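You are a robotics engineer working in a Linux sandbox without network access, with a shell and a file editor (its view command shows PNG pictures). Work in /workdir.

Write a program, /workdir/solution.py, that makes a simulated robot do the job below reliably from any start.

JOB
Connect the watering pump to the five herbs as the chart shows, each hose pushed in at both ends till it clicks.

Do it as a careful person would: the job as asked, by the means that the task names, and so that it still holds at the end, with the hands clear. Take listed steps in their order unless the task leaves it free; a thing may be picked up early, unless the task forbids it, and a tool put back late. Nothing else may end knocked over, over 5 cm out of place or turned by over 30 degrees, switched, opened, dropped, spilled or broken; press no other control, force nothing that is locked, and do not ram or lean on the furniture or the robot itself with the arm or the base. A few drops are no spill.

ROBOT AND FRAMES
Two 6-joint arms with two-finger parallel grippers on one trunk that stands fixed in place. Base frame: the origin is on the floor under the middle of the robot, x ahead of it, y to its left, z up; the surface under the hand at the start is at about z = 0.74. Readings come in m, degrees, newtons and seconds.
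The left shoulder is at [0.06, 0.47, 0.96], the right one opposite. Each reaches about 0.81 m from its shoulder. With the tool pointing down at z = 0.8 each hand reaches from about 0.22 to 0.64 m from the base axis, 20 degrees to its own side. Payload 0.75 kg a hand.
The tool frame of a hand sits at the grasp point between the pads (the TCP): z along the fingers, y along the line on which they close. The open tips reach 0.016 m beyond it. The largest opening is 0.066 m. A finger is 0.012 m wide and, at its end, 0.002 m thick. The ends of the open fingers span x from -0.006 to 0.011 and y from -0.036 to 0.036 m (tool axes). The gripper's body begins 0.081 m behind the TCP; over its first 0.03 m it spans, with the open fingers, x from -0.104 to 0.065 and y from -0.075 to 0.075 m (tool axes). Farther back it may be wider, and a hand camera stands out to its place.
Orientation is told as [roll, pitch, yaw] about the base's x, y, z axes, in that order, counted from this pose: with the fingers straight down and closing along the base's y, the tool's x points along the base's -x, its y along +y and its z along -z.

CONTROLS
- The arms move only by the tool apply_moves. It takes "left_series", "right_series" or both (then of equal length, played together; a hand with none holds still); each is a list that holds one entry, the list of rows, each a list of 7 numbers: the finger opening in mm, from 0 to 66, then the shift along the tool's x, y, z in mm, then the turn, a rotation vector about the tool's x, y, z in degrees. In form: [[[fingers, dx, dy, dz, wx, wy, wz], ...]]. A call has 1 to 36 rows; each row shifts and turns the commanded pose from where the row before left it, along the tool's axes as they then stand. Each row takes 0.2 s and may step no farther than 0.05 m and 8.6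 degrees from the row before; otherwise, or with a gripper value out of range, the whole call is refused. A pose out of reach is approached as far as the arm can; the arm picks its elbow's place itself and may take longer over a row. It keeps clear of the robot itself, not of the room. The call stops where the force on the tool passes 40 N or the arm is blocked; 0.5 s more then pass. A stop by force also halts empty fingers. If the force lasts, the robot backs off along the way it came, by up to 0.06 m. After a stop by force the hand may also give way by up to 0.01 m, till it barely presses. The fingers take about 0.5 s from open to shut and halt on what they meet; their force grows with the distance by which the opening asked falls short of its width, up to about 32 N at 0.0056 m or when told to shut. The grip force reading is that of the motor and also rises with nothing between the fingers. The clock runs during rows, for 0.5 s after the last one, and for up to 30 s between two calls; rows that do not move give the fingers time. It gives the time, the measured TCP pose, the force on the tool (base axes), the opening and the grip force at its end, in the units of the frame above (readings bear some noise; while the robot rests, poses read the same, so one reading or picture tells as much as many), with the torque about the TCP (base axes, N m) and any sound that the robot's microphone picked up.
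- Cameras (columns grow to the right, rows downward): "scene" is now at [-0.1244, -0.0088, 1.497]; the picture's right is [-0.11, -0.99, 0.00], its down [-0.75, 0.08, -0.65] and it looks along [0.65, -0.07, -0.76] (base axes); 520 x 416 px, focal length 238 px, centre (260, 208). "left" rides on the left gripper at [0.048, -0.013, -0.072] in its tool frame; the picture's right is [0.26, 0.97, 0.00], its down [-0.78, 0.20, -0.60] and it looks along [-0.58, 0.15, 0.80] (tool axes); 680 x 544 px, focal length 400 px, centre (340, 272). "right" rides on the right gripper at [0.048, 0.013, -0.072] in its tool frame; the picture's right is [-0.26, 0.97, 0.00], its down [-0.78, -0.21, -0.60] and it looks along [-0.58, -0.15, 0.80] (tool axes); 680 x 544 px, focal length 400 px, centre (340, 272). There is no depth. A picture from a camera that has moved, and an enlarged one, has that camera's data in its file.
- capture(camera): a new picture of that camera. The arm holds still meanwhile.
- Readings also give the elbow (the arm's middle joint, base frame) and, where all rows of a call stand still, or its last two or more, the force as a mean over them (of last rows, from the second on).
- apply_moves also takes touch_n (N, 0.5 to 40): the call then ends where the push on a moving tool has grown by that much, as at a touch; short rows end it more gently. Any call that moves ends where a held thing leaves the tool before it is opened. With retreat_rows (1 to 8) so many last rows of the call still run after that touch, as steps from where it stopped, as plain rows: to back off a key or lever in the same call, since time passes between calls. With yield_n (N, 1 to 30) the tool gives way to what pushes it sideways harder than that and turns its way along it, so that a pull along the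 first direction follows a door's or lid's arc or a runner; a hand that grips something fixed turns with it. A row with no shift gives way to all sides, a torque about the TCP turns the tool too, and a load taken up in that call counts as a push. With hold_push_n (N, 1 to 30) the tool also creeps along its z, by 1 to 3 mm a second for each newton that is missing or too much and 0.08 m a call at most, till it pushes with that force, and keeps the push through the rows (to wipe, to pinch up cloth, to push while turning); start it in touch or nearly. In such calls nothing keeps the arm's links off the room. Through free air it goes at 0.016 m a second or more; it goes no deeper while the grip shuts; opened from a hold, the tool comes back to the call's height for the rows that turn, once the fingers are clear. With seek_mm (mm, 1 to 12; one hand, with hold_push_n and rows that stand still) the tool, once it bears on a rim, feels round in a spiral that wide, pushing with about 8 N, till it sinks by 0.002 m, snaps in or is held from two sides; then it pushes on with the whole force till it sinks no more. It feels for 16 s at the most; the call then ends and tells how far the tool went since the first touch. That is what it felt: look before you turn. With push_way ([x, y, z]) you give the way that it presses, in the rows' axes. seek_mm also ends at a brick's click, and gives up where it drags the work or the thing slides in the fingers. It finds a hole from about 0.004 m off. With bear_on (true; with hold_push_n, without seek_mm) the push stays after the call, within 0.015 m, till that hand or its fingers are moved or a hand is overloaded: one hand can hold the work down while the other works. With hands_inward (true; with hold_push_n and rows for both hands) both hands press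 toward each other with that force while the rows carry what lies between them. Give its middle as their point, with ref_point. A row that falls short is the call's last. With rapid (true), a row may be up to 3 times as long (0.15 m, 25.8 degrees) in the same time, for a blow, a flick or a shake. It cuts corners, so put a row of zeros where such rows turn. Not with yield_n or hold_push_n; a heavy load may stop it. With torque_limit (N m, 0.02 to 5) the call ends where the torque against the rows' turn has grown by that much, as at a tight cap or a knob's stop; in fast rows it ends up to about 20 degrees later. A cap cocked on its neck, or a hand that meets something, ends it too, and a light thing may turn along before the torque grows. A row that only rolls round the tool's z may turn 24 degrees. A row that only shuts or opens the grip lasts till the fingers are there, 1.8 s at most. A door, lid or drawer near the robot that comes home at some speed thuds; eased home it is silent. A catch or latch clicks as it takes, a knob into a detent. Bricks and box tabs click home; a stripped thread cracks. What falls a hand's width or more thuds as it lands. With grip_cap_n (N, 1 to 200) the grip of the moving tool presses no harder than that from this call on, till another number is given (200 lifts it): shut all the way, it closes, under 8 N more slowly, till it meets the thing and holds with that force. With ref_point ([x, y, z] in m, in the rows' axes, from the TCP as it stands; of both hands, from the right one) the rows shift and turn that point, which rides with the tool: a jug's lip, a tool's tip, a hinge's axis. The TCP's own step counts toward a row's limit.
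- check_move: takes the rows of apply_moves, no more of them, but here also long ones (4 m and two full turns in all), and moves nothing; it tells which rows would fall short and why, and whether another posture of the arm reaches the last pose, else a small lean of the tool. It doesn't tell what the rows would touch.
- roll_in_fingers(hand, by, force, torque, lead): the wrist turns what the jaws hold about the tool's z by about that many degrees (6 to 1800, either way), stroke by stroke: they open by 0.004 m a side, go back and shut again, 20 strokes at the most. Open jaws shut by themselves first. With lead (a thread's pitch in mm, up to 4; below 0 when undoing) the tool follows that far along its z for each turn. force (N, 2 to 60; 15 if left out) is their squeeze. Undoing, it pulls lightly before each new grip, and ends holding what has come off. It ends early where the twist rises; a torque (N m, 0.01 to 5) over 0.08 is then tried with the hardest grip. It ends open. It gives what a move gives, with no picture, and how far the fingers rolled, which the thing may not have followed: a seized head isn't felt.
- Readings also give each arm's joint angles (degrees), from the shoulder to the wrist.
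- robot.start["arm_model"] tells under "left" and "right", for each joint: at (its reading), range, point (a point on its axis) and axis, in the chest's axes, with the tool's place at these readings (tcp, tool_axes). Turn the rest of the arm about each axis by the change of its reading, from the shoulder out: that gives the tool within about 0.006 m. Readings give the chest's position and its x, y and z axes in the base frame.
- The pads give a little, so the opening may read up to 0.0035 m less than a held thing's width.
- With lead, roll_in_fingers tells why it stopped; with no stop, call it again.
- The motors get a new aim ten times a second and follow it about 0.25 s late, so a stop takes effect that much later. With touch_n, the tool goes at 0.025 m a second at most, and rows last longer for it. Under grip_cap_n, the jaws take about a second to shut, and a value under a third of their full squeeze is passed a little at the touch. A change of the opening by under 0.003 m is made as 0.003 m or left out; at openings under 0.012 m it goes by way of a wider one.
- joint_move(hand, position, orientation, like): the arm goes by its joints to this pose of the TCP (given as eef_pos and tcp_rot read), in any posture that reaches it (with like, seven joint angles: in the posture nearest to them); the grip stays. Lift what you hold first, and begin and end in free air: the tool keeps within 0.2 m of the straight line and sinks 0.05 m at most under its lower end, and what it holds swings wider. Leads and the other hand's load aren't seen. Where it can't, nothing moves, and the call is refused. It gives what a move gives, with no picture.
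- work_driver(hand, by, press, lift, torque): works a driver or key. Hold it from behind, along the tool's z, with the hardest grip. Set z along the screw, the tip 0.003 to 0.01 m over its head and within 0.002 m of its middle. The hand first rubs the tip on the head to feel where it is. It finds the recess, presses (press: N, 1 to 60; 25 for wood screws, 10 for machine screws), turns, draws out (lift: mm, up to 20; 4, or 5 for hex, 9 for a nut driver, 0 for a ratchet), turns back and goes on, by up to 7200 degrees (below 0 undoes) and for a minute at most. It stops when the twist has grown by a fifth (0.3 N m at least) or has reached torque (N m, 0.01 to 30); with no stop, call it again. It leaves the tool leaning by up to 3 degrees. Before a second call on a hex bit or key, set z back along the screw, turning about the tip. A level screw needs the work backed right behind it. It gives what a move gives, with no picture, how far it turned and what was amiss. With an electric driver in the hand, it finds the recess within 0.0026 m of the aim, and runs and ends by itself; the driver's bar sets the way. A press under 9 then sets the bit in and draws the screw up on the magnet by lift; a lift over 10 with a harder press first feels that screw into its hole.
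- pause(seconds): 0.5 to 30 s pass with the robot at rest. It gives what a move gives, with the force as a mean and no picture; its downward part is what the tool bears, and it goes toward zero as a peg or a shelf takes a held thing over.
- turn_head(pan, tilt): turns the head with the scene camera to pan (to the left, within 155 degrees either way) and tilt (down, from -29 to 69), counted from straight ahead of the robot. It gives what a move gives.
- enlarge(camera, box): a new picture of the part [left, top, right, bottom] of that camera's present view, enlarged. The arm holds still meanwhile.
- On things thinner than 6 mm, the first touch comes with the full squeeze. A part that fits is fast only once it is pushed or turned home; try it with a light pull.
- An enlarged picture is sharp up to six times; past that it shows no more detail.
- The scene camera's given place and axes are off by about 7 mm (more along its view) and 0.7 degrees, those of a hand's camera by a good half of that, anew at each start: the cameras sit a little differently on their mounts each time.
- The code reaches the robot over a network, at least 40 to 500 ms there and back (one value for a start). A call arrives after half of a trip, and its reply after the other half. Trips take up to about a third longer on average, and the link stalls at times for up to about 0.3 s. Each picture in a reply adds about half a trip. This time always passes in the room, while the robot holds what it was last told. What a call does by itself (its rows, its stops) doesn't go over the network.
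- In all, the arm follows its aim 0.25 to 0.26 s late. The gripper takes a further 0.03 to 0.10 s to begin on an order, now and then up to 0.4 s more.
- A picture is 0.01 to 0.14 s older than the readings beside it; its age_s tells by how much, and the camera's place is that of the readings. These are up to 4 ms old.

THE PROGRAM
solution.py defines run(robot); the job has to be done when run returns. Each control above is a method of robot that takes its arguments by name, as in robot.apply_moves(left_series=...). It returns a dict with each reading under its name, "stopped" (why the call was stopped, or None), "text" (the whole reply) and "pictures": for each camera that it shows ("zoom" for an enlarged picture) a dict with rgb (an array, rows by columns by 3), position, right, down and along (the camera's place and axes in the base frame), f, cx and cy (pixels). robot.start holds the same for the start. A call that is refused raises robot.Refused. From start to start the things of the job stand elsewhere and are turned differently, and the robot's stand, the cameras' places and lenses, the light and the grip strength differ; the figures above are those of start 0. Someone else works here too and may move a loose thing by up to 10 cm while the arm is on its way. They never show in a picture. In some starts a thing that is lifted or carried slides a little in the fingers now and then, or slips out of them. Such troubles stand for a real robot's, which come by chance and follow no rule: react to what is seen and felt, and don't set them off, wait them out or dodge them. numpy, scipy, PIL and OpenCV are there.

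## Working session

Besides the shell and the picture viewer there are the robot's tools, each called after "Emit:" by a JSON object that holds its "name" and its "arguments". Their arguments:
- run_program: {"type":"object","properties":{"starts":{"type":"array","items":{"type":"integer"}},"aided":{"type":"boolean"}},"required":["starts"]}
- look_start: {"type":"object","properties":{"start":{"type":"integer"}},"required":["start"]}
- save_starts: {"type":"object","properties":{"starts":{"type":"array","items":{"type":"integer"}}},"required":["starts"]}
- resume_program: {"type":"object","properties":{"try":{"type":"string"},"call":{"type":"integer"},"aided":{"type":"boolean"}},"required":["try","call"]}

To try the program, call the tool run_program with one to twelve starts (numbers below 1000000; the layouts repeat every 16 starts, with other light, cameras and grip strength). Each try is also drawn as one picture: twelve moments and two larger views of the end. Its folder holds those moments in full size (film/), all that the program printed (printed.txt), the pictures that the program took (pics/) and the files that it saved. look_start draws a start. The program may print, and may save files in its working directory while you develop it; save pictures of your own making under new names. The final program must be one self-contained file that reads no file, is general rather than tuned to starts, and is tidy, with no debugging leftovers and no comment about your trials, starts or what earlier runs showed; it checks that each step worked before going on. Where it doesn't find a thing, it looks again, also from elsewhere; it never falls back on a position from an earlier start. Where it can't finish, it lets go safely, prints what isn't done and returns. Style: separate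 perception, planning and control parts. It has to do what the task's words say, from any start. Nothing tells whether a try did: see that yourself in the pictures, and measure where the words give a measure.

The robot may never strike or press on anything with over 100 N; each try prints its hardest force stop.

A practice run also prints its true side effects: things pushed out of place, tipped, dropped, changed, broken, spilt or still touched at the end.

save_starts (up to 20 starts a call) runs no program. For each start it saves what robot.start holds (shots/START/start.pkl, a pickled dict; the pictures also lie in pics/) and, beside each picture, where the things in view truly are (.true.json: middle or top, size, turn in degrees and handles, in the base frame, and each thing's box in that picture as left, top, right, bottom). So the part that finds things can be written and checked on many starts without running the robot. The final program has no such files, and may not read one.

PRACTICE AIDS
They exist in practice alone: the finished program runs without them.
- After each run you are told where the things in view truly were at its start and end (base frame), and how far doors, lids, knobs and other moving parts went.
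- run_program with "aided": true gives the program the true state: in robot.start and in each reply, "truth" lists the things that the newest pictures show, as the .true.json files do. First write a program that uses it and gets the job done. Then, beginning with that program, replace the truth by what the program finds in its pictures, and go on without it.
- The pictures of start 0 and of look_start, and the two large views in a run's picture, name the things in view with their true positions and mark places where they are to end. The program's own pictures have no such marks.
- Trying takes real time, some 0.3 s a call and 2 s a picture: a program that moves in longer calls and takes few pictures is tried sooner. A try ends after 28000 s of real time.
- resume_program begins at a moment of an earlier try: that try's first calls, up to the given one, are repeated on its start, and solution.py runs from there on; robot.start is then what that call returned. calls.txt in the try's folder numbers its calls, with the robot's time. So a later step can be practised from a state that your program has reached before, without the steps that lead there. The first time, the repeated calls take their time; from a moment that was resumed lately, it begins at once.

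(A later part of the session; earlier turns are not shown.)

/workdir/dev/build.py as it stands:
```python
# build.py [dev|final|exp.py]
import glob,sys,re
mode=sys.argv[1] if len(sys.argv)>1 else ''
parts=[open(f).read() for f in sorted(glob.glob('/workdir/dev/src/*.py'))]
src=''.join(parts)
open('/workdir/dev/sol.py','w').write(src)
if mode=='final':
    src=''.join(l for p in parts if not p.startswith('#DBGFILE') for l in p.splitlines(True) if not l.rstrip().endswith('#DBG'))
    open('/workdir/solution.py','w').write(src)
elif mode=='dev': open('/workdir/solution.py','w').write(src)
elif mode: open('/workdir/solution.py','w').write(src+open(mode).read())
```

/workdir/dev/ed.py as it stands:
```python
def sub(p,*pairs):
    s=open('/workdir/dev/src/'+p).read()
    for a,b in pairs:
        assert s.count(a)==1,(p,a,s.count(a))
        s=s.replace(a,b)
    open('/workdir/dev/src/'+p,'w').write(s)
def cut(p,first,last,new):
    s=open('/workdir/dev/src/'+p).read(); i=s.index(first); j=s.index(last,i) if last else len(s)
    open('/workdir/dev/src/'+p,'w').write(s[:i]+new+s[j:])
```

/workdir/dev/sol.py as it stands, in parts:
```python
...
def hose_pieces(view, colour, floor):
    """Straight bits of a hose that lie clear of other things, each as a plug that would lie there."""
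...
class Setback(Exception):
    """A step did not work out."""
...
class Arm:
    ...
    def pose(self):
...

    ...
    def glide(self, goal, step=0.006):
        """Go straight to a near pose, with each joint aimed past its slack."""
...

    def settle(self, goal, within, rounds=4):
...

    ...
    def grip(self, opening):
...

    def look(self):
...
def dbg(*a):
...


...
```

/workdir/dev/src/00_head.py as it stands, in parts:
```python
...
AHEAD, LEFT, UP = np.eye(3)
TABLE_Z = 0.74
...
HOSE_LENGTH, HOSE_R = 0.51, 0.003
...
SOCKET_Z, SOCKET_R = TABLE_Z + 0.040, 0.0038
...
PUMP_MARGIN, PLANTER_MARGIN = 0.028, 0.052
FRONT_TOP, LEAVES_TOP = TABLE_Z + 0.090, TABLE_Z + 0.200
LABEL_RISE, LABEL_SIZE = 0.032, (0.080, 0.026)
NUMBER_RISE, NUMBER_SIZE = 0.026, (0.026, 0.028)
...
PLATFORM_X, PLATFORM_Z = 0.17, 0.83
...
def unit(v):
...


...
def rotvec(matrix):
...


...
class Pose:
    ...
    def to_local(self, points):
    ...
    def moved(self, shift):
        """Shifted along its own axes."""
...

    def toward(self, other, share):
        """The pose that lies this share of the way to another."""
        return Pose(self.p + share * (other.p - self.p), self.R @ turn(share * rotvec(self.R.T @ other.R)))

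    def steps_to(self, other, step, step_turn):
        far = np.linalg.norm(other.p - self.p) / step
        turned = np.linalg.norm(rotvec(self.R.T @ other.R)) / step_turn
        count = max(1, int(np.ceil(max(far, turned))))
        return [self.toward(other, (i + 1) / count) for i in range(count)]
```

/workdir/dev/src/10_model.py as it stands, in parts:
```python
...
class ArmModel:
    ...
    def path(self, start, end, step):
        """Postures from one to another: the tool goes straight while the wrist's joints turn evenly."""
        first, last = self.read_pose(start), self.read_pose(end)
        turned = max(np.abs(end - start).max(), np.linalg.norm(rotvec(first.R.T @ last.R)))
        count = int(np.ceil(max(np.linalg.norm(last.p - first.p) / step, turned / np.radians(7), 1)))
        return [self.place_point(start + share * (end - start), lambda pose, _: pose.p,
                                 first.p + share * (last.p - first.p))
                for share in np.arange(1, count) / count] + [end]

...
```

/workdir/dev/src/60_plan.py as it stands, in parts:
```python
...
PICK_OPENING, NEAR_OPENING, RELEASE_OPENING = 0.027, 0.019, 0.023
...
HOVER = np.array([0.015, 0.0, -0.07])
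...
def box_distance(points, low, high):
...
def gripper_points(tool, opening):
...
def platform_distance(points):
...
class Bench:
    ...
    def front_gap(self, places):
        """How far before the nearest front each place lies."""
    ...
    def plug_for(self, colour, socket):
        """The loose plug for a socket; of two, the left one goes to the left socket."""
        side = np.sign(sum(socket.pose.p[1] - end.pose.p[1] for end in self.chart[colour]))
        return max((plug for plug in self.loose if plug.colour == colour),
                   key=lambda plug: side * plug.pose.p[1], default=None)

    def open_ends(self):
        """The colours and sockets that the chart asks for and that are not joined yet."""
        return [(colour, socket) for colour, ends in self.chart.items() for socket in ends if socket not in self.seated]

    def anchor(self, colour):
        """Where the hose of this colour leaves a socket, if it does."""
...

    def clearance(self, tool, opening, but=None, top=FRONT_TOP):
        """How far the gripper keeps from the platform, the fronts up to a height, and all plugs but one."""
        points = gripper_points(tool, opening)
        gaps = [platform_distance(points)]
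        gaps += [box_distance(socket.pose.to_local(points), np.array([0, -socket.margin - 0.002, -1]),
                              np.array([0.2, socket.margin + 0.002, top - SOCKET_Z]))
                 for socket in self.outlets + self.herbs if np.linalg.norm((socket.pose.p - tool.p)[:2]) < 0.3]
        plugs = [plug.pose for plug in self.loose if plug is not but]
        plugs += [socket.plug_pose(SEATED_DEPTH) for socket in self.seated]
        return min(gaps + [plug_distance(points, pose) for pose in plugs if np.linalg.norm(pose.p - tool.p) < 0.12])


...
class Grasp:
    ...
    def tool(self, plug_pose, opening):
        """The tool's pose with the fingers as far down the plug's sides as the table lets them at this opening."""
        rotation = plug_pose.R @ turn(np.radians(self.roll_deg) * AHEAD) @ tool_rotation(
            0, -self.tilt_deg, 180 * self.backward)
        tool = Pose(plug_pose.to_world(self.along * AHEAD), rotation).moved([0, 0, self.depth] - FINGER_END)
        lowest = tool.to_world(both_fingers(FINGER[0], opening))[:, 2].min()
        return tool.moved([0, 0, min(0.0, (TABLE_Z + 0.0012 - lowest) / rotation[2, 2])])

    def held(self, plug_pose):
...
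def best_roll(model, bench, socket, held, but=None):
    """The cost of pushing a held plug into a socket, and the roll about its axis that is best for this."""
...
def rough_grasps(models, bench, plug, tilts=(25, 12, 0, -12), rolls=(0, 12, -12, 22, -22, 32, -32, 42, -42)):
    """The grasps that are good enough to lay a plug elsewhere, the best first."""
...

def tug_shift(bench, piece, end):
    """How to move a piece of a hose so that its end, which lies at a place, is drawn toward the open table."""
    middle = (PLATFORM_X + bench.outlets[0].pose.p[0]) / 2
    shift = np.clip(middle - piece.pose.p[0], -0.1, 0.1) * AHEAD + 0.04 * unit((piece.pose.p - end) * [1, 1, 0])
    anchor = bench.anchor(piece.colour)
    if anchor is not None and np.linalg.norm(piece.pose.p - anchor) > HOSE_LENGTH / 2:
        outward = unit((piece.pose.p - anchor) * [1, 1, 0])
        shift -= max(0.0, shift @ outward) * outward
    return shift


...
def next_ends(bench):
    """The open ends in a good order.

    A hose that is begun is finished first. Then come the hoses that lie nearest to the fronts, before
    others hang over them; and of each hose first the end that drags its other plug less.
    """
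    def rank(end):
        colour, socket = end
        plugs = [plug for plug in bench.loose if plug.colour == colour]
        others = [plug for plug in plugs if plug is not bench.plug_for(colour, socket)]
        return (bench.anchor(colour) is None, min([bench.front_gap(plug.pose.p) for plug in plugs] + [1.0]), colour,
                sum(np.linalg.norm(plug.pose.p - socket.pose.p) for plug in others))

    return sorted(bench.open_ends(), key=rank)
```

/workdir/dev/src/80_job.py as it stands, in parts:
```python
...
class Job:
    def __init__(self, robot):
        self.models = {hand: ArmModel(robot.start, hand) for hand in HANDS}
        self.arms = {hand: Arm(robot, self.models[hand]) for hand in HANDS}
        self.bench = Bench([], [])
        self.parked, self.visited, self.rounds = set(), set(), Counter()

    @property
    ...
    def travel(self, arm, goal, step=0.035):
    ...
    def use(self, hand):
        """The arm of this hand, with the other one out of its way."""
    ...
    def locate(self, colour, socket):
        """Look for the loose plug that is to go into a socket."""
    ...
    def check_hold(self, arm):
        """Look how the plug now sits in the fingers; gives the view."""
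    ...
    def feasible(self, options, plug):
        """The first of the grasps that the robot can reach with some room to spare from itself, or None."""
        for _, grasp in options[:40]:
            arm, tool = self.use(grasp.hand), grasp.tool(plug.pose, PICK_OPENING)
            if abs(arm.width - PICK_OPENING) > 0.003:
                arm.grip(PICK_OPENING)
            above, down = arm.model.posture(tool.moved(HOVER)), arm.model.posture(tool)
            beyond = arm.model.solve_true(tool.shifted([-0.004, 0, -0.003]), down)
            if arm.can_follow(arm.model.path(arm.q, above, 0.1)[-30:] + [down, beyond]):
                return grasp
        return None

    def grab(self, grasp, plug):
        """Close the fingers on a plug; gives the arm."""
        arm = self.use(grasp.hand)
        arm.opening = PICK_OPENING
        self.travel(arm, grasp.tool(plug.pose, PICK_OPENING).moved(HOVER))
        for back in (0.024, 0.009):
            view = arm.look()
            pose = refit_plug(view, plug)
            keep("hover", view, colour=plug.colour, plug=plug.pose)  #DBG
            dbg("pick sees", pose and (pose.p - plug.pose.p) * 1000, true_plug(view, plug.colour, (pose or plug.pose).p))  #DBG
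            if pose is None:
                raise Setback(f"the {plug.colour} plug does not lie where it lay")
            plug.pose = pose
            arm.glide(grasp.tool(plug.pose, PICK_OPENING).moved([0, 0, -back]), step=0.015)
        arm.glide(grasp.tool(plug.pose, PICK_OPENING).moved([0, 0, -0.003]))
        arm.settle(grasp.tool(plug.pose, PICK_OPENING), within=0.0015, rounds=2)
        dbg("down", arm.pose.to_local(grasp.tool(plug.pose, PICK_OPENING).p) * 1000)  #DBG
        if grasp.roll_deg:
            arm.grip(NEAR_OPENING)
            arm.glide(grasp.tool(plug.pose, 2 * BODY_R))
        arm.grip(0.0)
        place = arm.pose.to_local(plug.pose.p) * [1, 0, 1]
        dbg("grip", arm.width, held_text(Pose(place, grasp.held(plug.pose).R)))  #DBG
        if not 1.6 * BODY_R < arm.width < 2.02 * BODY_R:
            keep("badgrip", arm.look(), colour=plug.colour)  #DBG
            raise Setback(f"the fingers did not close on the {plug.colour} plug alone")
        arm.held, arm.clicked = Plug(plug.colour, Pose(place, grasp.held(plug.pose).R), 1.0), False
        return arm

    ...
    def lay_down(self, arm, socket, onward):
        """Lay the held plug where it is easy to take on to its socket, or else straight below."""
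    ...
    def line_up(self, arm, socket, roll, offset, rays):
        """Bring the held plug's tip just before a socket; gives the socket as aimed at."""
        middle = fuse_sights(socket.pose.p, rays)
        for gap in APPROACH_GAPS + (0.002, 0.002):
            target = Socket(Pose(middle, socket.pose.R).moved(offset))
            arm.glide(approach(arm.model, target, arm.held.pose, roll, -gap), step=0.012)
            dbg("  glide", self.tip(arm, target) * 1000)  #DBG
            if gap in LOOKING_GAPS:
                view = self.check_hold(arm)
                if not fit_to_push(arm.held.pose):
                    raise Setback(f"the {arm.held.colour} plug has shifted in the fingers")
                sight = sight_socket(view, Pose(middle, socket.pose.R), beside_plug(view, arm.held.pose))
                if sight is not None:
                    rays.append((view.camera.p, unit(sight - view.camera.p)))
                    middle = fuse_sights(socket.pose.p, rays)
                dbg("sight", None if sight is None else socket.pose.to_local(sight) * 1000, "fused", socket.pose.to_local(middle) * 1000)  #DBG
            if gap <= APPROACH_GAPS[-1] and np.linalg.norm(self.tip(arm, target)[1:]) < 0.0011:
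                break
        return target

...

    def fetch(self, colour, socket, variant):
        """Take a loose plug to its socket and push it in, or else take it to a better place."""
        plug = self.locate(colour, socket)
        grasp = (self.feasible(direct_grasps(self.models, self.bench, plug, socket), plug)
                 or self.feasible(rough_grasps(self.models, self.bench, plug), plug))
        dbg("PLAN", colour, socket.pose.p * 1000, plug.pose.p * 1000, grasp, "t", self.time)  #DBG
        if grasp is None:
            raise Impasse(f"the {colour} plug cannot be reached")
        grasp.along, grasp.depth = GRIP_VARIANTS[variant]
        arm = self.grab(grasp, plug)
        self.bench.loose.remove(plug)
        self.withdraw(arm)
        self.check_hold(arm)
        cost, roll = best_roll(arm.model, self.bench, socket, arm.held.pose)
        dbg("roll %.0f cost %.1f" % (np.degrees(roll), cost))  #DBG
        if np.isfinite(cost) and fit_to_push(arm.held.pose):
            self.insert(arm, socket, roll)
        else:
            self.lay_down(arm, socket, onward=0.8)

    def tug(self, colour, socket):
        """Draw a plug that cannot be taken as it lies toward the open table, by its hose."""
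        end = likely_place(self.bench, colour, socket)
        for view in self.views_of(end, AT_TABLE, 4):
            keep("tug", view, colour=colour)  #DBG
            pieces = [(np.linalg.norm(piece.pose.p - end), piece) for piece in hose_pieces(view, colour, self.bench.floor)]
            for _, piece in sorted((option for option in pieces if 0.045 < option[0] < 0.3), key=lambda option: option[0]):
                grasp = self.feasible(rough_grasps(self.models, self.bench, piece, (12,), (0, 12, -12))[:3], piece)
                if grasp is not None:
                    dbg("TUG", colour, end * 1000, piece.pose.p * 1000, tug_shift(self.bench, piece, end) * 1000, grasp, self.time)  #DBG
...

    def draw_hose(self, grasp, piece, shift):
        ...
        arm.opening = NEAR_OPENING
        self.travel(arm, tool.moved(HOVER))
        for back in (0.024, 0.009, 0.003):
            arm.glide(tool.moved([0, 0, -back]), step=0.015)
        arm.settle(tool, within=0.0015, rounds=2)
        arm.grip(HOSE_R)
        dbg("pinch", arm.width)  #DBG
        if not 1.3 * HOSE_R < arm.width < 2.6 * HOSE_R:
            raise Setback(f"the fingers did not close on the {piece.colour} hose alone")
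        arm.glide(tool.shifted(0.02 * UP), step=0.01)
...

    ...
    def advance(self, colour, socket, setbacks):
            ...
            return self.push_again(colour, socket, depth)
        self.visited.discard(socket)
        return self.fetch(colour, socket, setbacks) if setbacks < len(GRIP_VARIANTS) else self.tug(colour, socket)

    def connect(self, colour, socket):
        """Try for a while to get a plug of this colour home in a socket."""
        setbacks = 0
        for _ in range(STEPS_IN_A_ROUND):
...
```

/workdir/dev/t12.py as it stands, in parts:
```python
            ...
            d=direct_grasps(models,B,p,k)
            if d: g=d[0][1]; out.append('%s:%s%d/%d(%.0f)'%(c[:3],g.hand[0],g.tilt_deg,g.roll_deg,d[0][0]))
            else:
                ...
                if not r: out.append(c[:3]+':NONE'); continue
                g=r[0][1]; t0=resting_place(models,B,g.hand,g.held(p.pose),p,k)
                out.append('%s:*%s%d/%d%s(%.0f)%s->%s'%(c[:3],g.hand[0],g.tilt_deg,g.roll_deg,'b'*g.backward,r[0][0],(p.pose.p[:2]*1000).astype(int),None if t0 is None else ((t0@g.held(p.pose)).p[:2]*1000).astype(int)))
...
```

```bash
cd /workdir/dev; cp -r src src_bak3; sed -n 48,56p src/40_sockets.py; sed -n 80,93p src/40_sockets.py; python - <<'E'
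from ed import *
sub('00_head.py',("FRONT_TOP, LEAVES_TOP = TABLE_Z + 0.090, TABLE_Z + 0.200\n","FRONT_TOP, STEMS_TOP, LEAVES_TOP = TABLE_Z + 0.092, TABLE_Z + 0.160, TABLE_Z + 0.200\nSTEMS_BEHIND = 0.005\n"))
sub('60_plan.py',
('''    def clearance(self, tool, opening, but=None, top=FRONT_TOP):
        """How far the gripper keeps from the platform, the fronts up to a height, and all plugs but one."""
        points = gripper_points(tool, opening)
        gaps = [platform_distance(points)]
        gaps += [box_distance(socket.pose.to_local(points), np.array([0, -socket.margin - 0.002, -1]),
                              np.array([0.2, socket.margin + 0.002, top - SOCKET_Z]))
                 for socket in self.outlets + self.herbs if np.linalg.norm((socket.pose.p - tool.p)[:2]) < 0.3]
''','''    def exposed(self, plug):
        """Whether a plug lies where a nudge would send it over the table's edge or against a front."""
        return plug is not None and (plug.pose.p[0] < PLATFORM_X + 0.055 or self.front_gap(plug.pose.p) < 0.045)

    def clearance(self, tool, opening, but=None, top=FRONT_TOP):
        """How far the gripper keeps from the platform, the fronts up to a height, the herbs, and all plugs but one."""
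        points = gripper_points(tool, opening)
        gaps = [platform_distance(points)]
        blocks = [(socket, 0.0, top) for socket in self.outlets + self.herbs]
        for socket, behind, height in blocks + [(herb, STEMS_BEHIND, STEMS_TOP) for herb in self.herbs]:
            if np.linalg.norm((socket.pose.p - tool.p)[:2]) < 0.3:
                gaps.append(box_distance(socket.pose.to_local(points), np.array([behind, -socket.margin - 0.002, -1]),
                                         np.array([0.2, socket.margin + 0.002, height - SOCKET_Z])))
'''),
('''    def open_ends(self):''','''    def mate(self, colour, socket):
        """The socket for the other end of a hose."""
        return next(end for end in self.chart[colour] if end is not socket)

    def open_ends(self):'''),
('''        side = np.sign(sum(socket.pose.p[1] - end.pose.p[1] for end in self.chart[colour]))
''','''        side = np.sign(socket.pose.p[1] - self.mate(colour, socket).pose.p[1])
'''),
('''        return tool.moved([0, 0, min(0.0, (TABLE_Z + 0.0012 - lowest) / rotation[2, 2])])
''','''        spare = np.interp(abs(self.roll_deg), [18, 32], [0.0012, 0.0])
        return tool.moved([0, 0, min(0.0, (TABLE_Z + spare - lowest) / rotation[2, 2])])
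'''),
('''    A hose that is begun is finished first. Then come the hoses that lie nearest to the fronts, before
    others hang over them; and of each hose first the end that drags its other plug less.
''','''    A hose that is begun is finished first. Then come the hoses that lie nearest to the fronts, before
    others hang over them; and of each hose first an exposed end, else the one that drags its other plug less.
'''),
('''        others = [plug for plug in plugs if plug is not bench.plug_for(colour, socket)]
        return (bench.anchor(colour) is None, min([bench.front_gap(plug.pose.p) for plug in plugs] + [1.0]), colour,
                sum(np.linalg.norm(plug.pose.p - socket.pose.p) for plug in others))
''','''        own = bench.plug_for(colour, socket)
        drag = sum(np.linalg.norm(plug.pose.p - socket.pose.p) for plug in plugs if plug is not own)
        nearest = min((bench.front_gap(plug.pose.p) for plug in plugs), default=1.0)
        return bench.anchor(colour) is None, nearest, colour, not bench.exposed(own), drag
'''))
E
python build.py; sed -i 's/resting_place(models,B,g.hand,g.held(p.pose),p,k)/resting_place(models,B,g.hand,g.held(p.pose),p,k,0.8)/' t12.py; sed -i "s/if d: g=d\[0\]\[1\]; out.append(/if d and d[0][0]<3: pass\n            elif d: g=d[0][1]; out.append(/" t12.py; python t12.py
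```

```text
def row_of_sockets(places, margin):
    """Sockets at these places of one front, from left to right."""
    along = np.linalg.svd(places - places.mean(axis=0))[2][0]
    inward = np.cross(along * np.sign(along[1]), UP)
    return [Socket(Pose(place, turn(yaw_of(inward) * UP)), margin) for place in sorted(places, key=lambda p: -p[1])]


    sights = np.vstack([view.on_level(dark_spots(view), SOCKET_Z) for view in views])
    holes = np.array([np.median(group, axis=0) for group in groups_of(sights, 0.004) if len(group) >= 2])
    row = outlet_row(holes)
    if row is None:
        return [], []
    outlets = row_of_sockets(row, PUMP_MARGIN)
    others = [hole for hole in holes if abs(outlets[2].pose.to_local(hole)[1]) > 3 * OUTLET_PITCH]
    labelled = np.array([hole for hole in others if has_label(Socket(Pose(hole, outlets[0].pose.R)), views)])
    herbs = []
    for group in groups_of(labelled, 0.11):
        herbs += row_of_sockets(group, PLANTER_MARGIN) if len(group) > 1 else [Socket(Pose(group[0], outlets[0].pose.R))]
    return outlets, sorted(herbs, key=lambda socket: -socket.pose.p[1])


0 1s red:*r0/22(3)[ 442 -215]->[ 380 -199] blu:l27/18(4) blu:r27/-18(5) gre:l27/10(6)
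1 1s blu:*r25/-12(1)[ 252 -398]->[305 -99] bla:r27/10(4) gre:l27/0(3)
2 1s red:*r-12/12(3)[ 427 -168]->[ 380 -174] blu:l22/18(6) blu:r22/-18(10) gre:l27/10(4)
3 1s blu:l27/18(4) blu:r27/-18(6) yel:l27/18(3) bla:*l-12/-32b(8)[453 255]->[405 250] bla:r27/18(4) gre:l27/0(5)
4 1s red:*r-12/32b(8)[ 449 -333]->[ 380 -274] blu:l27/18(3) blu:*r0/-12(1)[ 234 -350]->[380 -49] bla:r27/18(7)
5 1s blu:r27/0(8) bla:*l25/-22(3)[500 266]->[455 275] gre:l27/0(3)
6 1s blu:*r25/0(0)[ 293 -317]->[280 -49] bla:r27/10(6)
7 1s blu:l22/18(4) bla:r27/-18(4) gre:*l25/0(0)[354 173]->[330 100]
8 1s blu:l27/18(4) blu:r27/0(6) bla:*l12/-22b(7)[461 150]->[380 175]
9 1s blu:*l0/22(3)[215 153]->[280 175] blu:r27/0(3) yel:l22/-18(5) bla:*r12/22(5)[ 442 -210]->[ 405 -149] gre:l27/0(5)
10 1s red:*r0/32b(8)[ 455 -169]->[ 405 -149] blu:r27/0(3) yel:*l12/-22(5)[458 119]->[380  75] gre:l27/10(6)
11 1s blu:r27/0(7)
12 1s red:*l-12/-32b(8)[446 255]->[380 200] red:*r0/32(8)[ 450 -298]->[ 380 -324] blu:r27/-10(4) yel:l27/18(5)
13 2s blu:*l12/22(5)[198  86]->[280 125] blu:*r12/-22(3)[ 201 -467]->[ 305 -399] gre:*l25/0(0)[393 189]->[355  75]
14 1s blu:r27/0(8) yel:r27/18(5) bla:r27/0(3) gre:*l-12/-32b(8)[491 263]->[430 225]
15 1s red:*l-12/-32b(8)[450 303]->[380 250] red:*r-12/32b(8)[ 448 -251]->[ 405 -224] blu:r27/-18(5) yel:r22/18(7) gre:*l12/22(6)[193 212]->[280 125]
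```

```bash
cd /workdir/dev; python - <<'E'
from ed import *
sub('80_job.py',
('''        self.parked, self.visited, self.rounds = set(), set(), Counter()
''','''        self.parked, self.visited, self.secured = set(), set(), set()
        self.rounds, self.blocked, self.missed = Counter(), [], []
'''),
('''        """The first of the grasps that the robot can reach with some room to spare from itself, or None."""
        for _, grasp in options[:40]:
            arm, tool = self.use(grasp.hand), grasp.tool(plug.pose, PICK_OPENING)
''','''        """The first of the grasps that was not blocked before and that the robot can reach, or None."""
        for _, grasp in options[:40]:
            tool = grasp.tool(plug.pose, PICK_OPENING)
            if any(hand == grasp.hand and tool.near(other, 0.01, np.radians(7)) for hand, other in self.blocked):
                continue
            arm = self.use(grasp.hand)
'''),
('''    def grab(self, grasp, plug):
        """Close the fingers on a plug; gives the arm."""
        arm = self.use(grasp.hand)
        arm.opening = PICK_OPENING
        self.travel(arm, grasp.tool(plug.pose, PICK_OPENING).moved(HOVER))
        for back in (0.024, 0.009):
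            view = arm.look()
''','''    def descend(self, arm, tool, back):
        """Go down along the fingers till they are so far back from a pose, and note it if they cannot."""
        goal = tool.moved([0, 0, -back])
        try:
            arm.glide(tool.moved([0, 0, -max(back, 0.003)]), step=0.015)
            if not back:
                arm.settle(goal, within=0.0015, rounds=2)
                dbg("down", arm.pose.to_local(goal.p) * 1000)  #DBG
            if not arm.pose.near(goal, 0.0045 + back, np.radians(5)):
                raise Setback(f"the {arm.hand} hand does not get down there")
        except Setback:
            self.blocked.append((arm.hand, tool))
            raise

    def grab(self, grasp, plug):
        """Close the fingers on a plug; gives the arm."""
        arm = self.use(grasp.hand)
        arm.opening = PICK_OPENING
        self.travel(arm, grasp.tool(plug.pose, PICK_OPENING).moved(HOVER))
        for back in (0.024, 0.009):
            view = arm.look()
'''),
('''            arm.glide(grasp.tool(plug.pose, PICK_OPENING).moved([0, 0, -back]), step=0.015)
        arm.glide(grasp.tool(plug.pose, PICK_OPENING).moved([0, 0, -0.003]))
        arm.settle(grasp.tool(plug.pose, PICK_OPENING), within=0.0015, rounds=2)
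        dbg("down", arm.pose.to_local(grasp.tool(plug.pose, PICK_OPENING).p) * 1000)  #DBG
''','''            self.descend(arm, grasp.tool(plug.pose, PICK_OPENING), back)
        self.descend(arm, grasp.tool(plug.pose, PICK_OPENING), 0.0)
'''),
('''    def fetch(self, colour, socket, variant):
        """Take a loose plug to its socket and push it in, or else take it to a better place."""
        plug = self.locate(colour, socket)
''','''    def pick_up(self, colour, socket, variant):
        """Find the loose plug for a socket and lift it; gives the arm."""
        plug = self.locate(colour, socket)
'''),
('''        self.check_hold(arm)
        cost, roll = best_roll(''','''        self.check_hold(arm)
        return arm

    def fetch(self, colour, socket, variant):
        """Take a loose plug to its socket and push it in, or else take it to a better place."""
        arm = self.pick_up(colour, socket, variant)
        cost, roll = best_roll('''),
('''            for _, piece in sorted((option for option in pieces if 0.045 < option[0] < 0.3), key=lambda option: option[0]):
                grasp = self.feasible(rough_grasps(self.models, self.bench, piece, (12,), (0, 12, -12))[:3], piece)
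''','''            for piece in pieces_to_tug(self.bench, hose_pieces(view, colour, self.bench.floor), end, self.missed):
                grasp = self.feasible(rough_grasps(self.models, self.bench, piece, (12,), (0, 12, -12, 22, -22))[:3], piece)
'''),
('''            pieces = [(np.linalg.norm(piece.pose.p - end), piece) for piece in hose_pieces(view, colour, self.bench.floor)]
''',''),
('''        for back in (0.024, 0.009, 0.003):
            arm.glide(tool.moved([0, 0, -back]), step=0.015)
        arm.settle(tool, within=0.0015, rounds=2)
        arm.grip(HOSE_R)
        dbg("pinch", arm.width)  #DBG
        if not 1.3 * HOSE_R < arm.width < 2.6 * HOSE_R:
            raise''','''        for back in (0.024, 0.009, 0.0):
            self.descend(arm, tool, back)
        arm.grip(4 * HOSE_R)
        arm.glide(grasp.tool(piece.pose, 2 * HOSE_R))
        arm.grip(0.0)
        dbg("pinch", arm.width)  #DBG
        if not 0.5 * HOSE_R < arm.width < 2.6 * HOSE_R:
            self.missed.append(piece.pose.p)
            raise'''),
('''        self.visited.discard(socket)
''','''        self.visited.discard(socket)
        mate = self.bench.mate(colour, socket)
        if mate not in self.secured.union(self.bench.seated) and self.bench.exposed(self.bench.plug_for(colour, mate)):
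            self.secured.add(mate)
            return self.lay_down(self.pick_up(colour, mate, 0), mate, onward=0.0)
'''))
sub('00_head.py',('''    def toward(self, other, share):''','''    def angle_to(self, other):
        return np.linalg.norm(rotvec(self.R.T @ other.R))

    def near(self, other, distance, angle):
        return np.linalg.norm(other.p - self.p) < distance and self.angle_to(other) < angle

    def toward(self, other, share):'''),
('''        far = np.linalg.norm(other.p - self.p) / step
        turned = np.linalg.norm(rotvec(self.R.T @ other.R)) / step_turn
        count = max(1, int(np.ceil(max(far, turned))))
''','''        count = int(np.ceil(max(np.linalg.norm(other.p - self.p) / step, self.angle_to(other) / step_turn, 1)))
'''))
sub('10_model.py',("np.linalg.norm(rotvec(first.R.T @ last.R))","first.angle_to(last)"))
sub('60_plan.py',('''def tug_shift(bench, piece, end):''','''def pieces_to_tug(bench, pieces, end, missed):
    """The pieces of a hose by which to draw its end, the nearest first; near a socket it hangs in the air."""
    def fit(piece):
        place, anchor = piece.pose.p, bench.anchor(piece.colour)
        return (0.04 < np.linalg.norm(place - end) < 0.3 and (anchor is None or np.linalg.norm(place - anchor) > 0.1)
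                and all(np.linalg.norm(place - other) > 0.025 for other in missed))

    return sorted(filter(fit, pieces), key=lambda piece: np.linalg.norm(piece.pose.p - end))


def tug_shift(bench, piece, end):'''),
('''    shift = np.clip(middle - piece.pose.p[0], -0.1, 0.1) * AHEAD + 0.04 * unit((piece.pose.p - end) * [1, 1, 0])
''','''    away = (piece.pose.p - end) * [1, 1, 0]
    shift = np.clip(middle - piece.pose.p[0], -0.1, 0.1) * AHEAD + 0.03 * unit(away) + 0.25 * away
'''))
E
python build.py dev; python -c "import sol"
```

```text
(no output)
```

Emit:
{"name": "run_program", "arguments": {"starts": [13,15,12,10,3,8,14,9], "aided": true}}

```text
start 13: the program ran to its end; ended at 903 s after 641 calls; force stops 1, the hardest at 40 N; side effects: none; picture: runs/030_start13/film.png
truly, at the start (base frame, m): red hose middle [0.327, -0.022, 0.743]; red plug middle [0.28, 0.252, 0.748], turned 38.0 degrees; red plug middle [0.371, -0.298, 0.748], turned 44.0 degrees; blue plug middle [0.197, 0.09, 0.748], turned 16.0 degrees; yellow hose middle [0.292, -0.219, 0.744]; yellow plug middle [0.223, 0.039, 0.748], turned -48.0 degrees; yellow plug middle [0.288, -0.495, 0.748], turned 42.0 degrees; black hose middle [0.404, -0.161, 0.743]; black plug middle [0.428, 0.116, 0.748], turned 14.0 degrees; black plug middle [0.379, -0.439, 0.748], turned 11.0 degrees; green hose middle [0.301, -0.064, 0.744]; green plug middle [0.391, 0.196, 0.748], turned 140.0 degrees; green plug middle [0.269, -0.331, 0.748], turned 34.0 degrees
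truly, at the end (base frame, m): red hose middle [0.349, -0.124, 0.758]; red plug middle [0.468, -0.028, 0.78], turned -90.0 degrees; red plug middle [0.468, -0.295, 0.78], turned -89.0 degrees; blue hose middle [0.334, 0.062, 0.759]; blue plug middle [0.468, 0.195, 0.78], turned -101.0 degrees; blue plug middle [0.468, -0.064, 0.78], turned -86.0 degrees; yellow hose middle [0.365, -0.296, 0.758]; yellow plug middle [0.468, -0.1, 0.78], turned -90.0 degrees; yellow plug middle [0.468, -0.495, 0.78], turned -88.0 degrees; black hose middle [0.344, -0.048, 0.757]; black plug middle [0.468, 0.095, 0.78], turned 84.0 degrees; black plug middle [0.468, -0.136, 0.78], turned -147.0 degrees; green hose middle [0.338, -0.262, 0.757]; green plug middle [0.468, -0.172, 0.78], turned -180.0 degrees; green plug middle [0.468, -0.395, 0.78], turned 90.0 degrees
Setback: the right hand does not get down there.
Setback: the right arm stopped: stopped in row 4 (right hand): the held thing left the tool; the commanded pose is now the measured one.
Setback: the right arm stopped: stopped in row 3 (right hand): the force on the tool passed its limit at 40 N (the readings are from after the stop); the commanded pose is now the measured one.
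All five hoses are connected.

start 15: the program ran to its end; ended at 768 s after 577 calls; force stops 0; side effects: none; picture: runs/030_start15/film.png
truly, at the start (base frame, m): red hose middle [0.446, 0.029, 0.743]; red plug middle [0.455, 0.307, 0.748], turned 37.0 degrees; red plug middle [0.452, -0.25, 0.748], turned 58.0 degrees; blue hose middle [0.282, 0.055, 0.743]; blue plug middle [0.337, 0.328, 0.748], turned 2.0 degrees; yellow hose middle [0.373, -0.065, 0.743]; yellow plug middle [0.322, 0.205, 0.751], turned 169.0 degrees; yellow plug middle [0.436, -0.33, 0.748], turned 7.0 degrees; black hose middle [0.396, -0.098, 0.744]; black plug middle [0.417, 0.179, 0.748], turned 111.0 degrees; black plug middle [0.375, -0.375, 0.748], turned -2.0 degrees; green hose middle [0.222, -0.062, 0.743]; green plug middle [0.199, 0.216, 0.748], turned 22.0 degrees
truly, at the end (base frame, m): red hose middle [0.422, -0.109, 0.763]; red plug middle [0.468, 0.072, 0.78], turned 90.0 degrees; red plug middle [0.468, -0.195, 0.78], turned 90.0 degrees; blue hose middle [0.334, 0.162, 0.757]; blue plug middle [0.468, 0.295, 0.78], turned 85.0 degrees; blue plug middle [0.468, 0.036, 0.78], turned -91.0 degrees; yellow hose middle [0.366, -0.193, 0.757]; yellow plug middle [0.468, 0.0, 0.78], turned 87.0 degrees; yellow plug middle [0.468, -0.395, 0.78], turned 91.0 degrees; black hose middle [0.367, 0.021, 0.762]; black plug middle [0.468, 0.195, 0.78], turned -89.0 degrees; black plug middle [0.468, -0.036, 0.78], turned 11.0 degrees; green hose middle [0.33, -0.18, 0.76]; green plug middle [0.468, -0.072, 0.78], turned 108.0 degrees
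All five hoses are connected.

start 12: the program ran to its end; ended at 1050 s after 738 calls; force stops 0; side effects: none; picture: runs/030_start12/film.png
truly, at the start (base frame, m): red hose middle [0.452, -0.023, 0.743]; red plug middle [0.449, 0.256, 0.748], turned 18.0 degrees; red plug middle [0.453, -0.301, 0.748], turned 33.0 degrees; blue hose middle [0.245, -0.17, 0.743]; blue plug middle [0.237, 0.109, 0.748], turned 17.0 degrees; blue plug middle [0.254, -0.448, 0.748], turned 35.0 degrees; yellow hose middle [0.266, 0.052, 0.743]; yellow plug middle [0.217, 0.327, 0.748], turned 26.0 degrees; yellow plug middle [0.314, -0.222, 0.748], turned 33.0 degrees; black hose middle [0.364, 0.018, 0.744]; black plug middle [0.319, 0.293, 0.748], turned 22.0 degrees; black plug middle [0.416, -0.255, 0.748], turned -80.0 degrees; green hose middle [0.397, -0.151, 0.744]; green plug middle [0.427, 0.114, 0.748], turned -31.0 degrees; green plug middle [0.319, -0.414, 0.748], turned 19.0 degrees
truly, at the end (base frame, m): red hose middle [0.451, -0.153, 0.752]; red plug middle [0.465, 0.037, 0.748], turned 3.0 degrees; red plug middle [0.467, -0.195, 0.78], turned -90.0 degrees; blue hose middle [0.336, 0.15, 0.76]; blue plug middle [0.469, 0.295, 0.78], turned -90.0 degrees; blue plug middle [0.468, 0.036, 0.78], turned -90.0 degrees; yellow hose middle [0.367, -0.203, 0.757]; yellow plug middle [0.467, 0.0, 0.78], turned -91.0 degrees; yellow plug middle [0.468, -0.395, 0.78], turned 92.0 degrees; black hose middle [0.333, 0.092, 0.757]; black plug middle [0.468, 0.195, 0.78], turned 31.0 degrees; black plug middle [0.468, -0.036, 0.78], turned -109.0 degrees; green hose middle [0.41, -0.201, 0.761]; green plug middle [0.468, -0.072, 0.78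], turned 88.0 degrees; green plug middle [0.468, -0.295, 0.78], turned -89.0 degrees
Setback: the red plug cannot be reached.
Setback: the red hose cannot be reached.
Setback: the red plug cannot be reached.
Setback: the red hose cannot be reached.
Setback: the red plug cannot be reached.
Setback: the red hose cannot be reached.
Setback: the red plug cannot be reached.
Setback: the fingers did not close on the red hose alone.
Setback: the blue plug does not lie where it lay.
Setback: the blue plug does not lie where it lay.
Setback: the blue plug does not lie where it lay.
Setback: the red plug cannot be reached.
Setback: the red hose cannot be reached.
Setback: the red plug cannot be reached.
Setback: the red hose cannot be reached.
Setback: the red plug cannot be reached.
Setback: the red hose cannot be reached.
Setback: the red plug cannot be reached.
Setback: the red plug cannot be reached.
Setback: the red hose cannot be reached.
Setback: the red plug cannot be reached.
Setback: the red hose cannot be reached.
Setback: the red plug cannot be reached.
Setback: the red hose cannot be reached.
Setback: the red plug cannot be reached.
Setback: the red plug cannot be reached.
Setback: the red hose cannot be reached.
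Setback: the red plug cannot be reached.
Setback: the red hose cannot be reached.
Setback: the red plug cannot be reached.
Setback: the red hose cannot be reached.
Setback: the red plug cannot be reached.
Not done: the red hose is not clicked into outlet 1.

start 10: the program ran to its end; ended at 743 s after 550 calls; force stops 2, the hardest at 40 N; side effects: none; picture: runs/030_start10/film.png
truly, at the start (base frame, m): red hose middle [0.396, 0.093, 0.743]; red plug middle [0.342, 0.363, 0.748], turned 28.0 degrees; red plug middle [0.455, -0.175, 0.748], turned 14.0 degrees; blue hose middle [0.313, -0.111, 0.743]; blue plug middle [0.277, 0.162, 0.748], turned 48.0 degrees; blue plug middle [0.311, -0.389, 0.748], turned 39.0 degrees; yellow hose middle [0.406, -0.154, 0.744]; yellow plug middle [0.461, 0.117, 0.748], turned -11.0 degrees; yellow plug middle [0.36, -0.427, 0.748], turned 52.0 degrees; black hose middle [0.35, 0.017, 0.743]; black plug middle [0.31, 0.293, 0.748], turned 43.0 degrees; black plug middle [0.397, -0.257, 0.748], turned -74.0 degrees; green hose middle [0.256, -0.047, 0.743]; green plug middle [0.253, 0.231, 0.748], turned 19.0 degrees; green plug middle [0.259, -0.326, 0.748], turned 17.0 degrees
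truly, at the end (base frame, m): red hose middle [0.389, -0.07, 0.757]; red plug middle [0.468, 0.072, 0.78], turned -130.0 degrees; red plug middle [0.468, -0.195, 0.78], turned 90.0 degrees; blue hose middle [0.335, 0.154, 0.759]; blue plug middle [0.468, 0.295, 0.78], turned -89.0 degrees; blue plug middle [0.468, 0.036, 0.78], turned -89.0 degrees; yellow hose middle [0.365, -0.196, 0.756]; yellow plug middle [0.468, 0.0, 0.78], turned 85.0 degrees; yellow plug middle [0.467, -0.395, 0.78], turned 91.0 degrees; black hose middle [0.331, 0.076, 0.757]; black plug middle [0.468, 0.195, 0.78], turned 15.0 degrees; black plug middle [0.468, -0.036, 0.78], turned 115.0 degrees; green hose middle [0.33, -0.18, 0.76]; green plug middle [0.468, -0.072, 0.78], turned -91.0 degrees
Setback: the right arm stopped: stopped in row 3 (right hand): the force on the tool passed its limit at 40 N (the readings are from after the stop); the commanded pose is now the measured one.
Setback: the left arm stopped: stopped in row 3 (left hand): the force on the tool passed its limit at 40 N (the readings are from after the stop); the commanded pose is now the measured one.
All five hoses are connected.

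start 3: the program ran to its end; ended at 781 s after 609 calls; force stops 0; side effects: none; picture: runs/030_start3/film.png
truly, at the start (base frame, m): red hose middle [0.345, -0.092, 0.743]; red plug middle [0.342, 0.187, 0.748], turned 29.0 degrees; red plug middle [0.347, -0.37, 0.748], turned 32.0 degrees; yellow hose middle [0.273, 0.039, 0.743]; yellow plug middle [0.231, 0.314, 0.748], turned 23.0 degrees; yellow plug middle [0.308, -0.237, 0.748], turned 18.0 degrees; black hose middle [0.44, -0.02, 0.743]; black plug middle [0.451, 0.258, 0.748], turned 16.0 degrees; black plug middle [0.428, -0.299, 0.748], turned 14.0 degrees; green hose middle [0.314, 0.046, 0.746]; green plug middle [0.288, 0.317, 0.748], turned 16.0 degrees; green plug middle [0.25, -0.219, 0.748], turned 158.0 degrees
truly, at the end (base frame, m): red hose middle [0.336, -0.065, 0.756]; red plug middle [0.468, 0.072, 0.78], turned -4.0 degrees; blue hose middle [0.333, 0.16, 0.759]; blue plug middle [0.468, 0.295, 0.78], turned -89.0 degrees; blue plug middle [0.468, 0.036, 0.78], turned -90.0 degrees; yellow hose middle [0.363, -0.201, 0.762]; yellow plug middle [0.468, 0.0, 0.78], turned -88.0 degrees; yellow plug middle [0.468, -0.395, 0.78], turned 91.0 degrees; black hose middle [0.335, 0.062, 0.755]; black plug middle [0.468, 0.195, 0.78], turned 42.0 degrees; black plug middle [0.467, -0.036, 0.78], turned 93.0 degrees; green hose middle [0.331, -0.178, 0.757]; green plug middle [0.468, -0.072, 0.78], turned -89.0 degrees; green plug middle [0.468, -0.295, 0.78], turned 92.0 degrees
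Setback: the right hand does not get down there.
All five hoses are connected.

start 8: the program ran to its end; ended at 1140 s after 784 calls; force stops 8, the hardest at 46 N; side effects: none; picture: runs/030_start8/film.png
truly, at the start (base frame, m): red hose middle [0.397, -0.017, 0.743]; red plug middle [0.435, 0.259, 0.748], turned 13.0 degrees; red plug middle [0.358, -0.292, 0.748], turned 19.0 degrees; blue hose middle [0.276, -0.127, 0.743]; blue plug middle [0.222, 0.146, 0.748], turned 31.0 degrees; blue plug middle [0.33, -0.4, 0.748], turned 49.0 degrees; yellow hose middle [0.378, 0.074, 0.743]; yellow plug middle [0.435, 0.346, 0.748], turned 4.0 degrees; yellow plug middle [0.32, -0.199, 0.748], turned 10.0 degrees; black hose middle [0.432, -0.123, 0.743]; black plug middle [0.465, 0.154, 0.748], turned 12.0 degrees; black plug middle [0.4, -0.4, 0.748], turned 10.0 degrees; green hose middle [0.323, 0.022, 0.744]; green plug middle [0.384, 0.294, 0.748], turned 5.0 degrees; green plug middle [0.262, -0.249, 0.748], turned -102.0 degrees
truly, at the end (base frame, m): red hose middle [0.352, -0.03, 0.765]; red plug middle [0.467, 0.122, 0.779], turned 49.0 degrees; red plug middle [0.468, -0.145, 0.78], turned 161.0 degrees; blue hose middle [0.353, 0.171, 0.759]; blue plug middle [0.468, 0.345, 0.78], turned -89.0 degrees; blue plug middle [0.468, 0.086, 0.78], turned -89.0 degrees; yellow hose middle [0.381, -0.127, 0.755]; yellow plug middle [0.468, 0.05, 0.78], turned 92.0 degrees; yellow plug middle [0.468, -0.344, 0.78], turned 89.0 degrees; black hose middle [0.377, 0.066, 0.77]; black plug middle [0.468, 0.244, 0.78], turned 91.0 degrees; black plug middle [0.468, 0.014, 0.78], turned -91.0 degrees; green hose middle [0.383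, -0.076, 0.759]; green plug middle [0.468, -0.022, 0.78], turned -92.0 degrees; green plug middle [0.468, -0.245, 0.78], turned 90.0 degrees
Setback: the left arm stopped: stopped in row 2 (left hand): the force on the tool passed its limit at 42 N (the readings are from after the stop); the commanded pose is now the measured one.
While backing away: the left arm stopped: stopped in row 3 (left hand): the force on the tool passed its limit at 40 N (the readings are from after the stop); the commanded pose is now the measured one.
While backing away: the left arm stopped: stopped in row 2 (left hand): the force on the tool passed its limit at 41 N (the readings are from after the stop); the commanded pose is now the measured one.
While backing away: the left arm stopped: stopped in row 3 (left hand): the force on the tool passed its limit at 41 N (the readings are from after the stop); the commanded pose is now the measured one.
While backing away: the left arm stopped: stopped in row 3 (left hand): the force on the tool passed its limit at 41 N (the readings are from after the stop); the commanded pose is now the measured one.
Setback: the green plug cannot be reached.
Setback: the green hose cannot be reached.
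Setback: the green plug cannot be reached.
Setback: the green hose cannot be reached.
Setback: the green plug cannot be reached.
Setback: the green hose cannot be reached.
Setback: the green plug cannot be reached.
Setback: the green plug cannot be reached.
Setback: the green plug cannot be reached.
Setback: the left hand does not get down there.
Setback: the green plug cannot be reached.
Setback: the left hand does not get down there.
Setback: the green plug cannot be reached.
Setback: the green plug cannot be reached.
Setback: the green plug cannot be reached.
Setback: the fingers did not close on the green plug alone.
Setback: the left arm stopped: stopped in row 6 (left hand): the force on the tool passed its limit at 40 N (the readings are from after the stop); the commanded pose is now the measured one.
While backing away: the left arm stopped: stopped in row 3 (left hand): the force on the tool passed its limit at 46 N (the readings are from after the stop); the commanded pose is now the measured one.
While backing away: the left arm stopped: stopped in row 3 (left hand): the force on the tool passed its limit at 44 N (the readings are from after the stop); the commanded pose is now the measured one.
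All five hoses are connected.

start 14: the program ran to its end; ended at 1060 s after 618 calls; force stops 0; side effects: none; picture: runs/030_start14/film.png
truly, at the start (base frame, m): red hose middle [0.428, 0.075, 0.747]; red plug middle [0.475, 0.349, 0.748], turned 174.0 degrees; red plug middle [0.387, -0.2, 0.748], turned -8.0 degrees; blue hose middle [0.306, -0.096, 0.743]; blue plug middle [0.338, 0.181, 0.748], turned 8.0 degrees; blue plug middle [0.274, -0.373, 0.748], turned 26.0 degrees; yellow hose middle [0.441, 0.078, 0.744]; yellow plug middle [0.432, 0.352, 0.748], turned 171.0 degrees; yellow plug middle [0.483, -0.196, 0.748], turned 1.0 degrees; black hose middle [0.406, 0.007, 0.743]; black plug middle [0.376, 0.282, 0.748], turned 28.0 degrees; black plug middle [0.448, -0.266, 0.748], turned 18.0 degrees; green hose middle [0.448, -0.009, 0.744]; green plug middle [0.496, 0.262, 0.748], turned 21.0 degrees; green plug middle [0.397, -0.28, 0.748], turned 152.0 degrees
truly, at the end (base frame, m): red hose middle [0.404, 0.025, 0.758]; red plug middle [0.518, 0.122, 0.78], turned 89.0 degrees; red plug middle [0.518, -0.145, 0.78], turned 90.0 degrees; blue hose middle [0.383, 0.212, 0.759]; blue plug middle [0.519, 0.345, 0.78], turned -90.0 degrees; blue plug middle [0.518, 0.086, 0.78], turned -91.0 degrees; yellow hose middle [0.459, -0.157, 0.772]; yellow plug middle [0.518, 0.049, 0.779], turned 89.0 degrees; yellow plug middle [0.518, -0.345, 0.78], turned 91.0 degrees; black hose middle [0.394, 0.092, 0.759]; black plug middle [0.518, 0.245, 0.78], turned -90.0 degrees; black plug middle [0.518, 0.014, 0.78], turned -88.0 degrees; green hose middle [0.409, -0.098, 0.769]; green plug middle [0.518, -0.022, 0.78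], turned 88.0 degrees; green plug middle [0.518, -0.245, 0.78], turned -91.0 degrees
Setback: the right hand does not get down there.
While backing away: the right arm stopped: stopped in row 4 (right hand): the held thing left the tool; the commanded pose is now the measured one.
While backing away: the right arm stopped: stopped in row 6 (right hand): the held thing left the tool; the commanded pose is now the measured one.
Setback: the right hand does not get down there.
While backing away: the right arm stopped: stopped in row 3 (right hand): the held thing left the tool; the commanded pose is now the measured one.
Setback: the right arm stopped: stopped in row 2 (right hand): the held thing left the tool; the commanded pose is now the measured one.
All five hoses are connected.

start 9: the program ran to its end; ended at 915 s after 631 calls; force stops 0; side effects: none; picture: runs/030_start9/film.png
truly, at the start (base frame, m): red hose middle [0.363, 0.055, 0.743]; red plug middle [0.383, 0.327, 0.748], turned 56.0 degrees; red plug middle [0.341, -0.22, 0.748], turned 28.0 degrees; blue hose middle [0.246, -0.125, 0.743]; blue plug middle [0.269, -0.402, 0.748], turned 38.0 degrees; yellow hose middle [0.401, -0.154, 0.743]; yellow plug middle [0.446, 0.116, 0.748], turned 42.0 degrees; yellow plug middle [0.363, -0.426, 0.748], turned 0.0 degrees; black hose middle [0.388, 0.054, 0.745]; black plug middle [0.323, 0.324, 0.748], turned 150.0 degrees; black plug middle [0.445, -0.218, 0.748], turned -8.0 degrees; green hose middle [0.319, -0.016, 0.743]; green plug middle [0.364, 0.259, 0.748], turned -100.0 degrees; green plug middle [0.274, -0.291, 0.748], turned 12.0 degrees
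truly, at the end (base frame, m): red hose middle [0.391, -0.008, 0.757]; red plug middle [0.468, 0.072, 0.78], turned -108.0 degrees; red plug middle [0.468, -0.195, 0.78], turned -103.0 degrees; blue hose middle [0.334, 0.167, 0.757]; blue plug middle [0.468, 0.036, 0.78], turned 79.0 degrees; yellow hose middle [0.367, -0.199, 0.755]; yellow plug middle [0.468, 0.0, 0.78], turned 90.0 degrees; yellow plug middle [0.467, -0.395, 0.78], turned 92.0 degrees; black hose middle [0.368, 0.07, 0.757]; black plug middle [0.468, 0.195, 0.78], turned -90.0 degrees; black plug middle [0.468, -0.036, 0.78], turned -110.0 degrees; green hose middle [0.331, -0.182, 0.756]; green plug middle [0.468, -0.072, 0.78], turned -88.0 degrees; green plug middle [0.467, -0.295, 0.78], turned 92.0 degrees
Setback: the fingers did not close on the green plug alone.
Setback: the left hand does not get down there.
All five hoses are connected.
```

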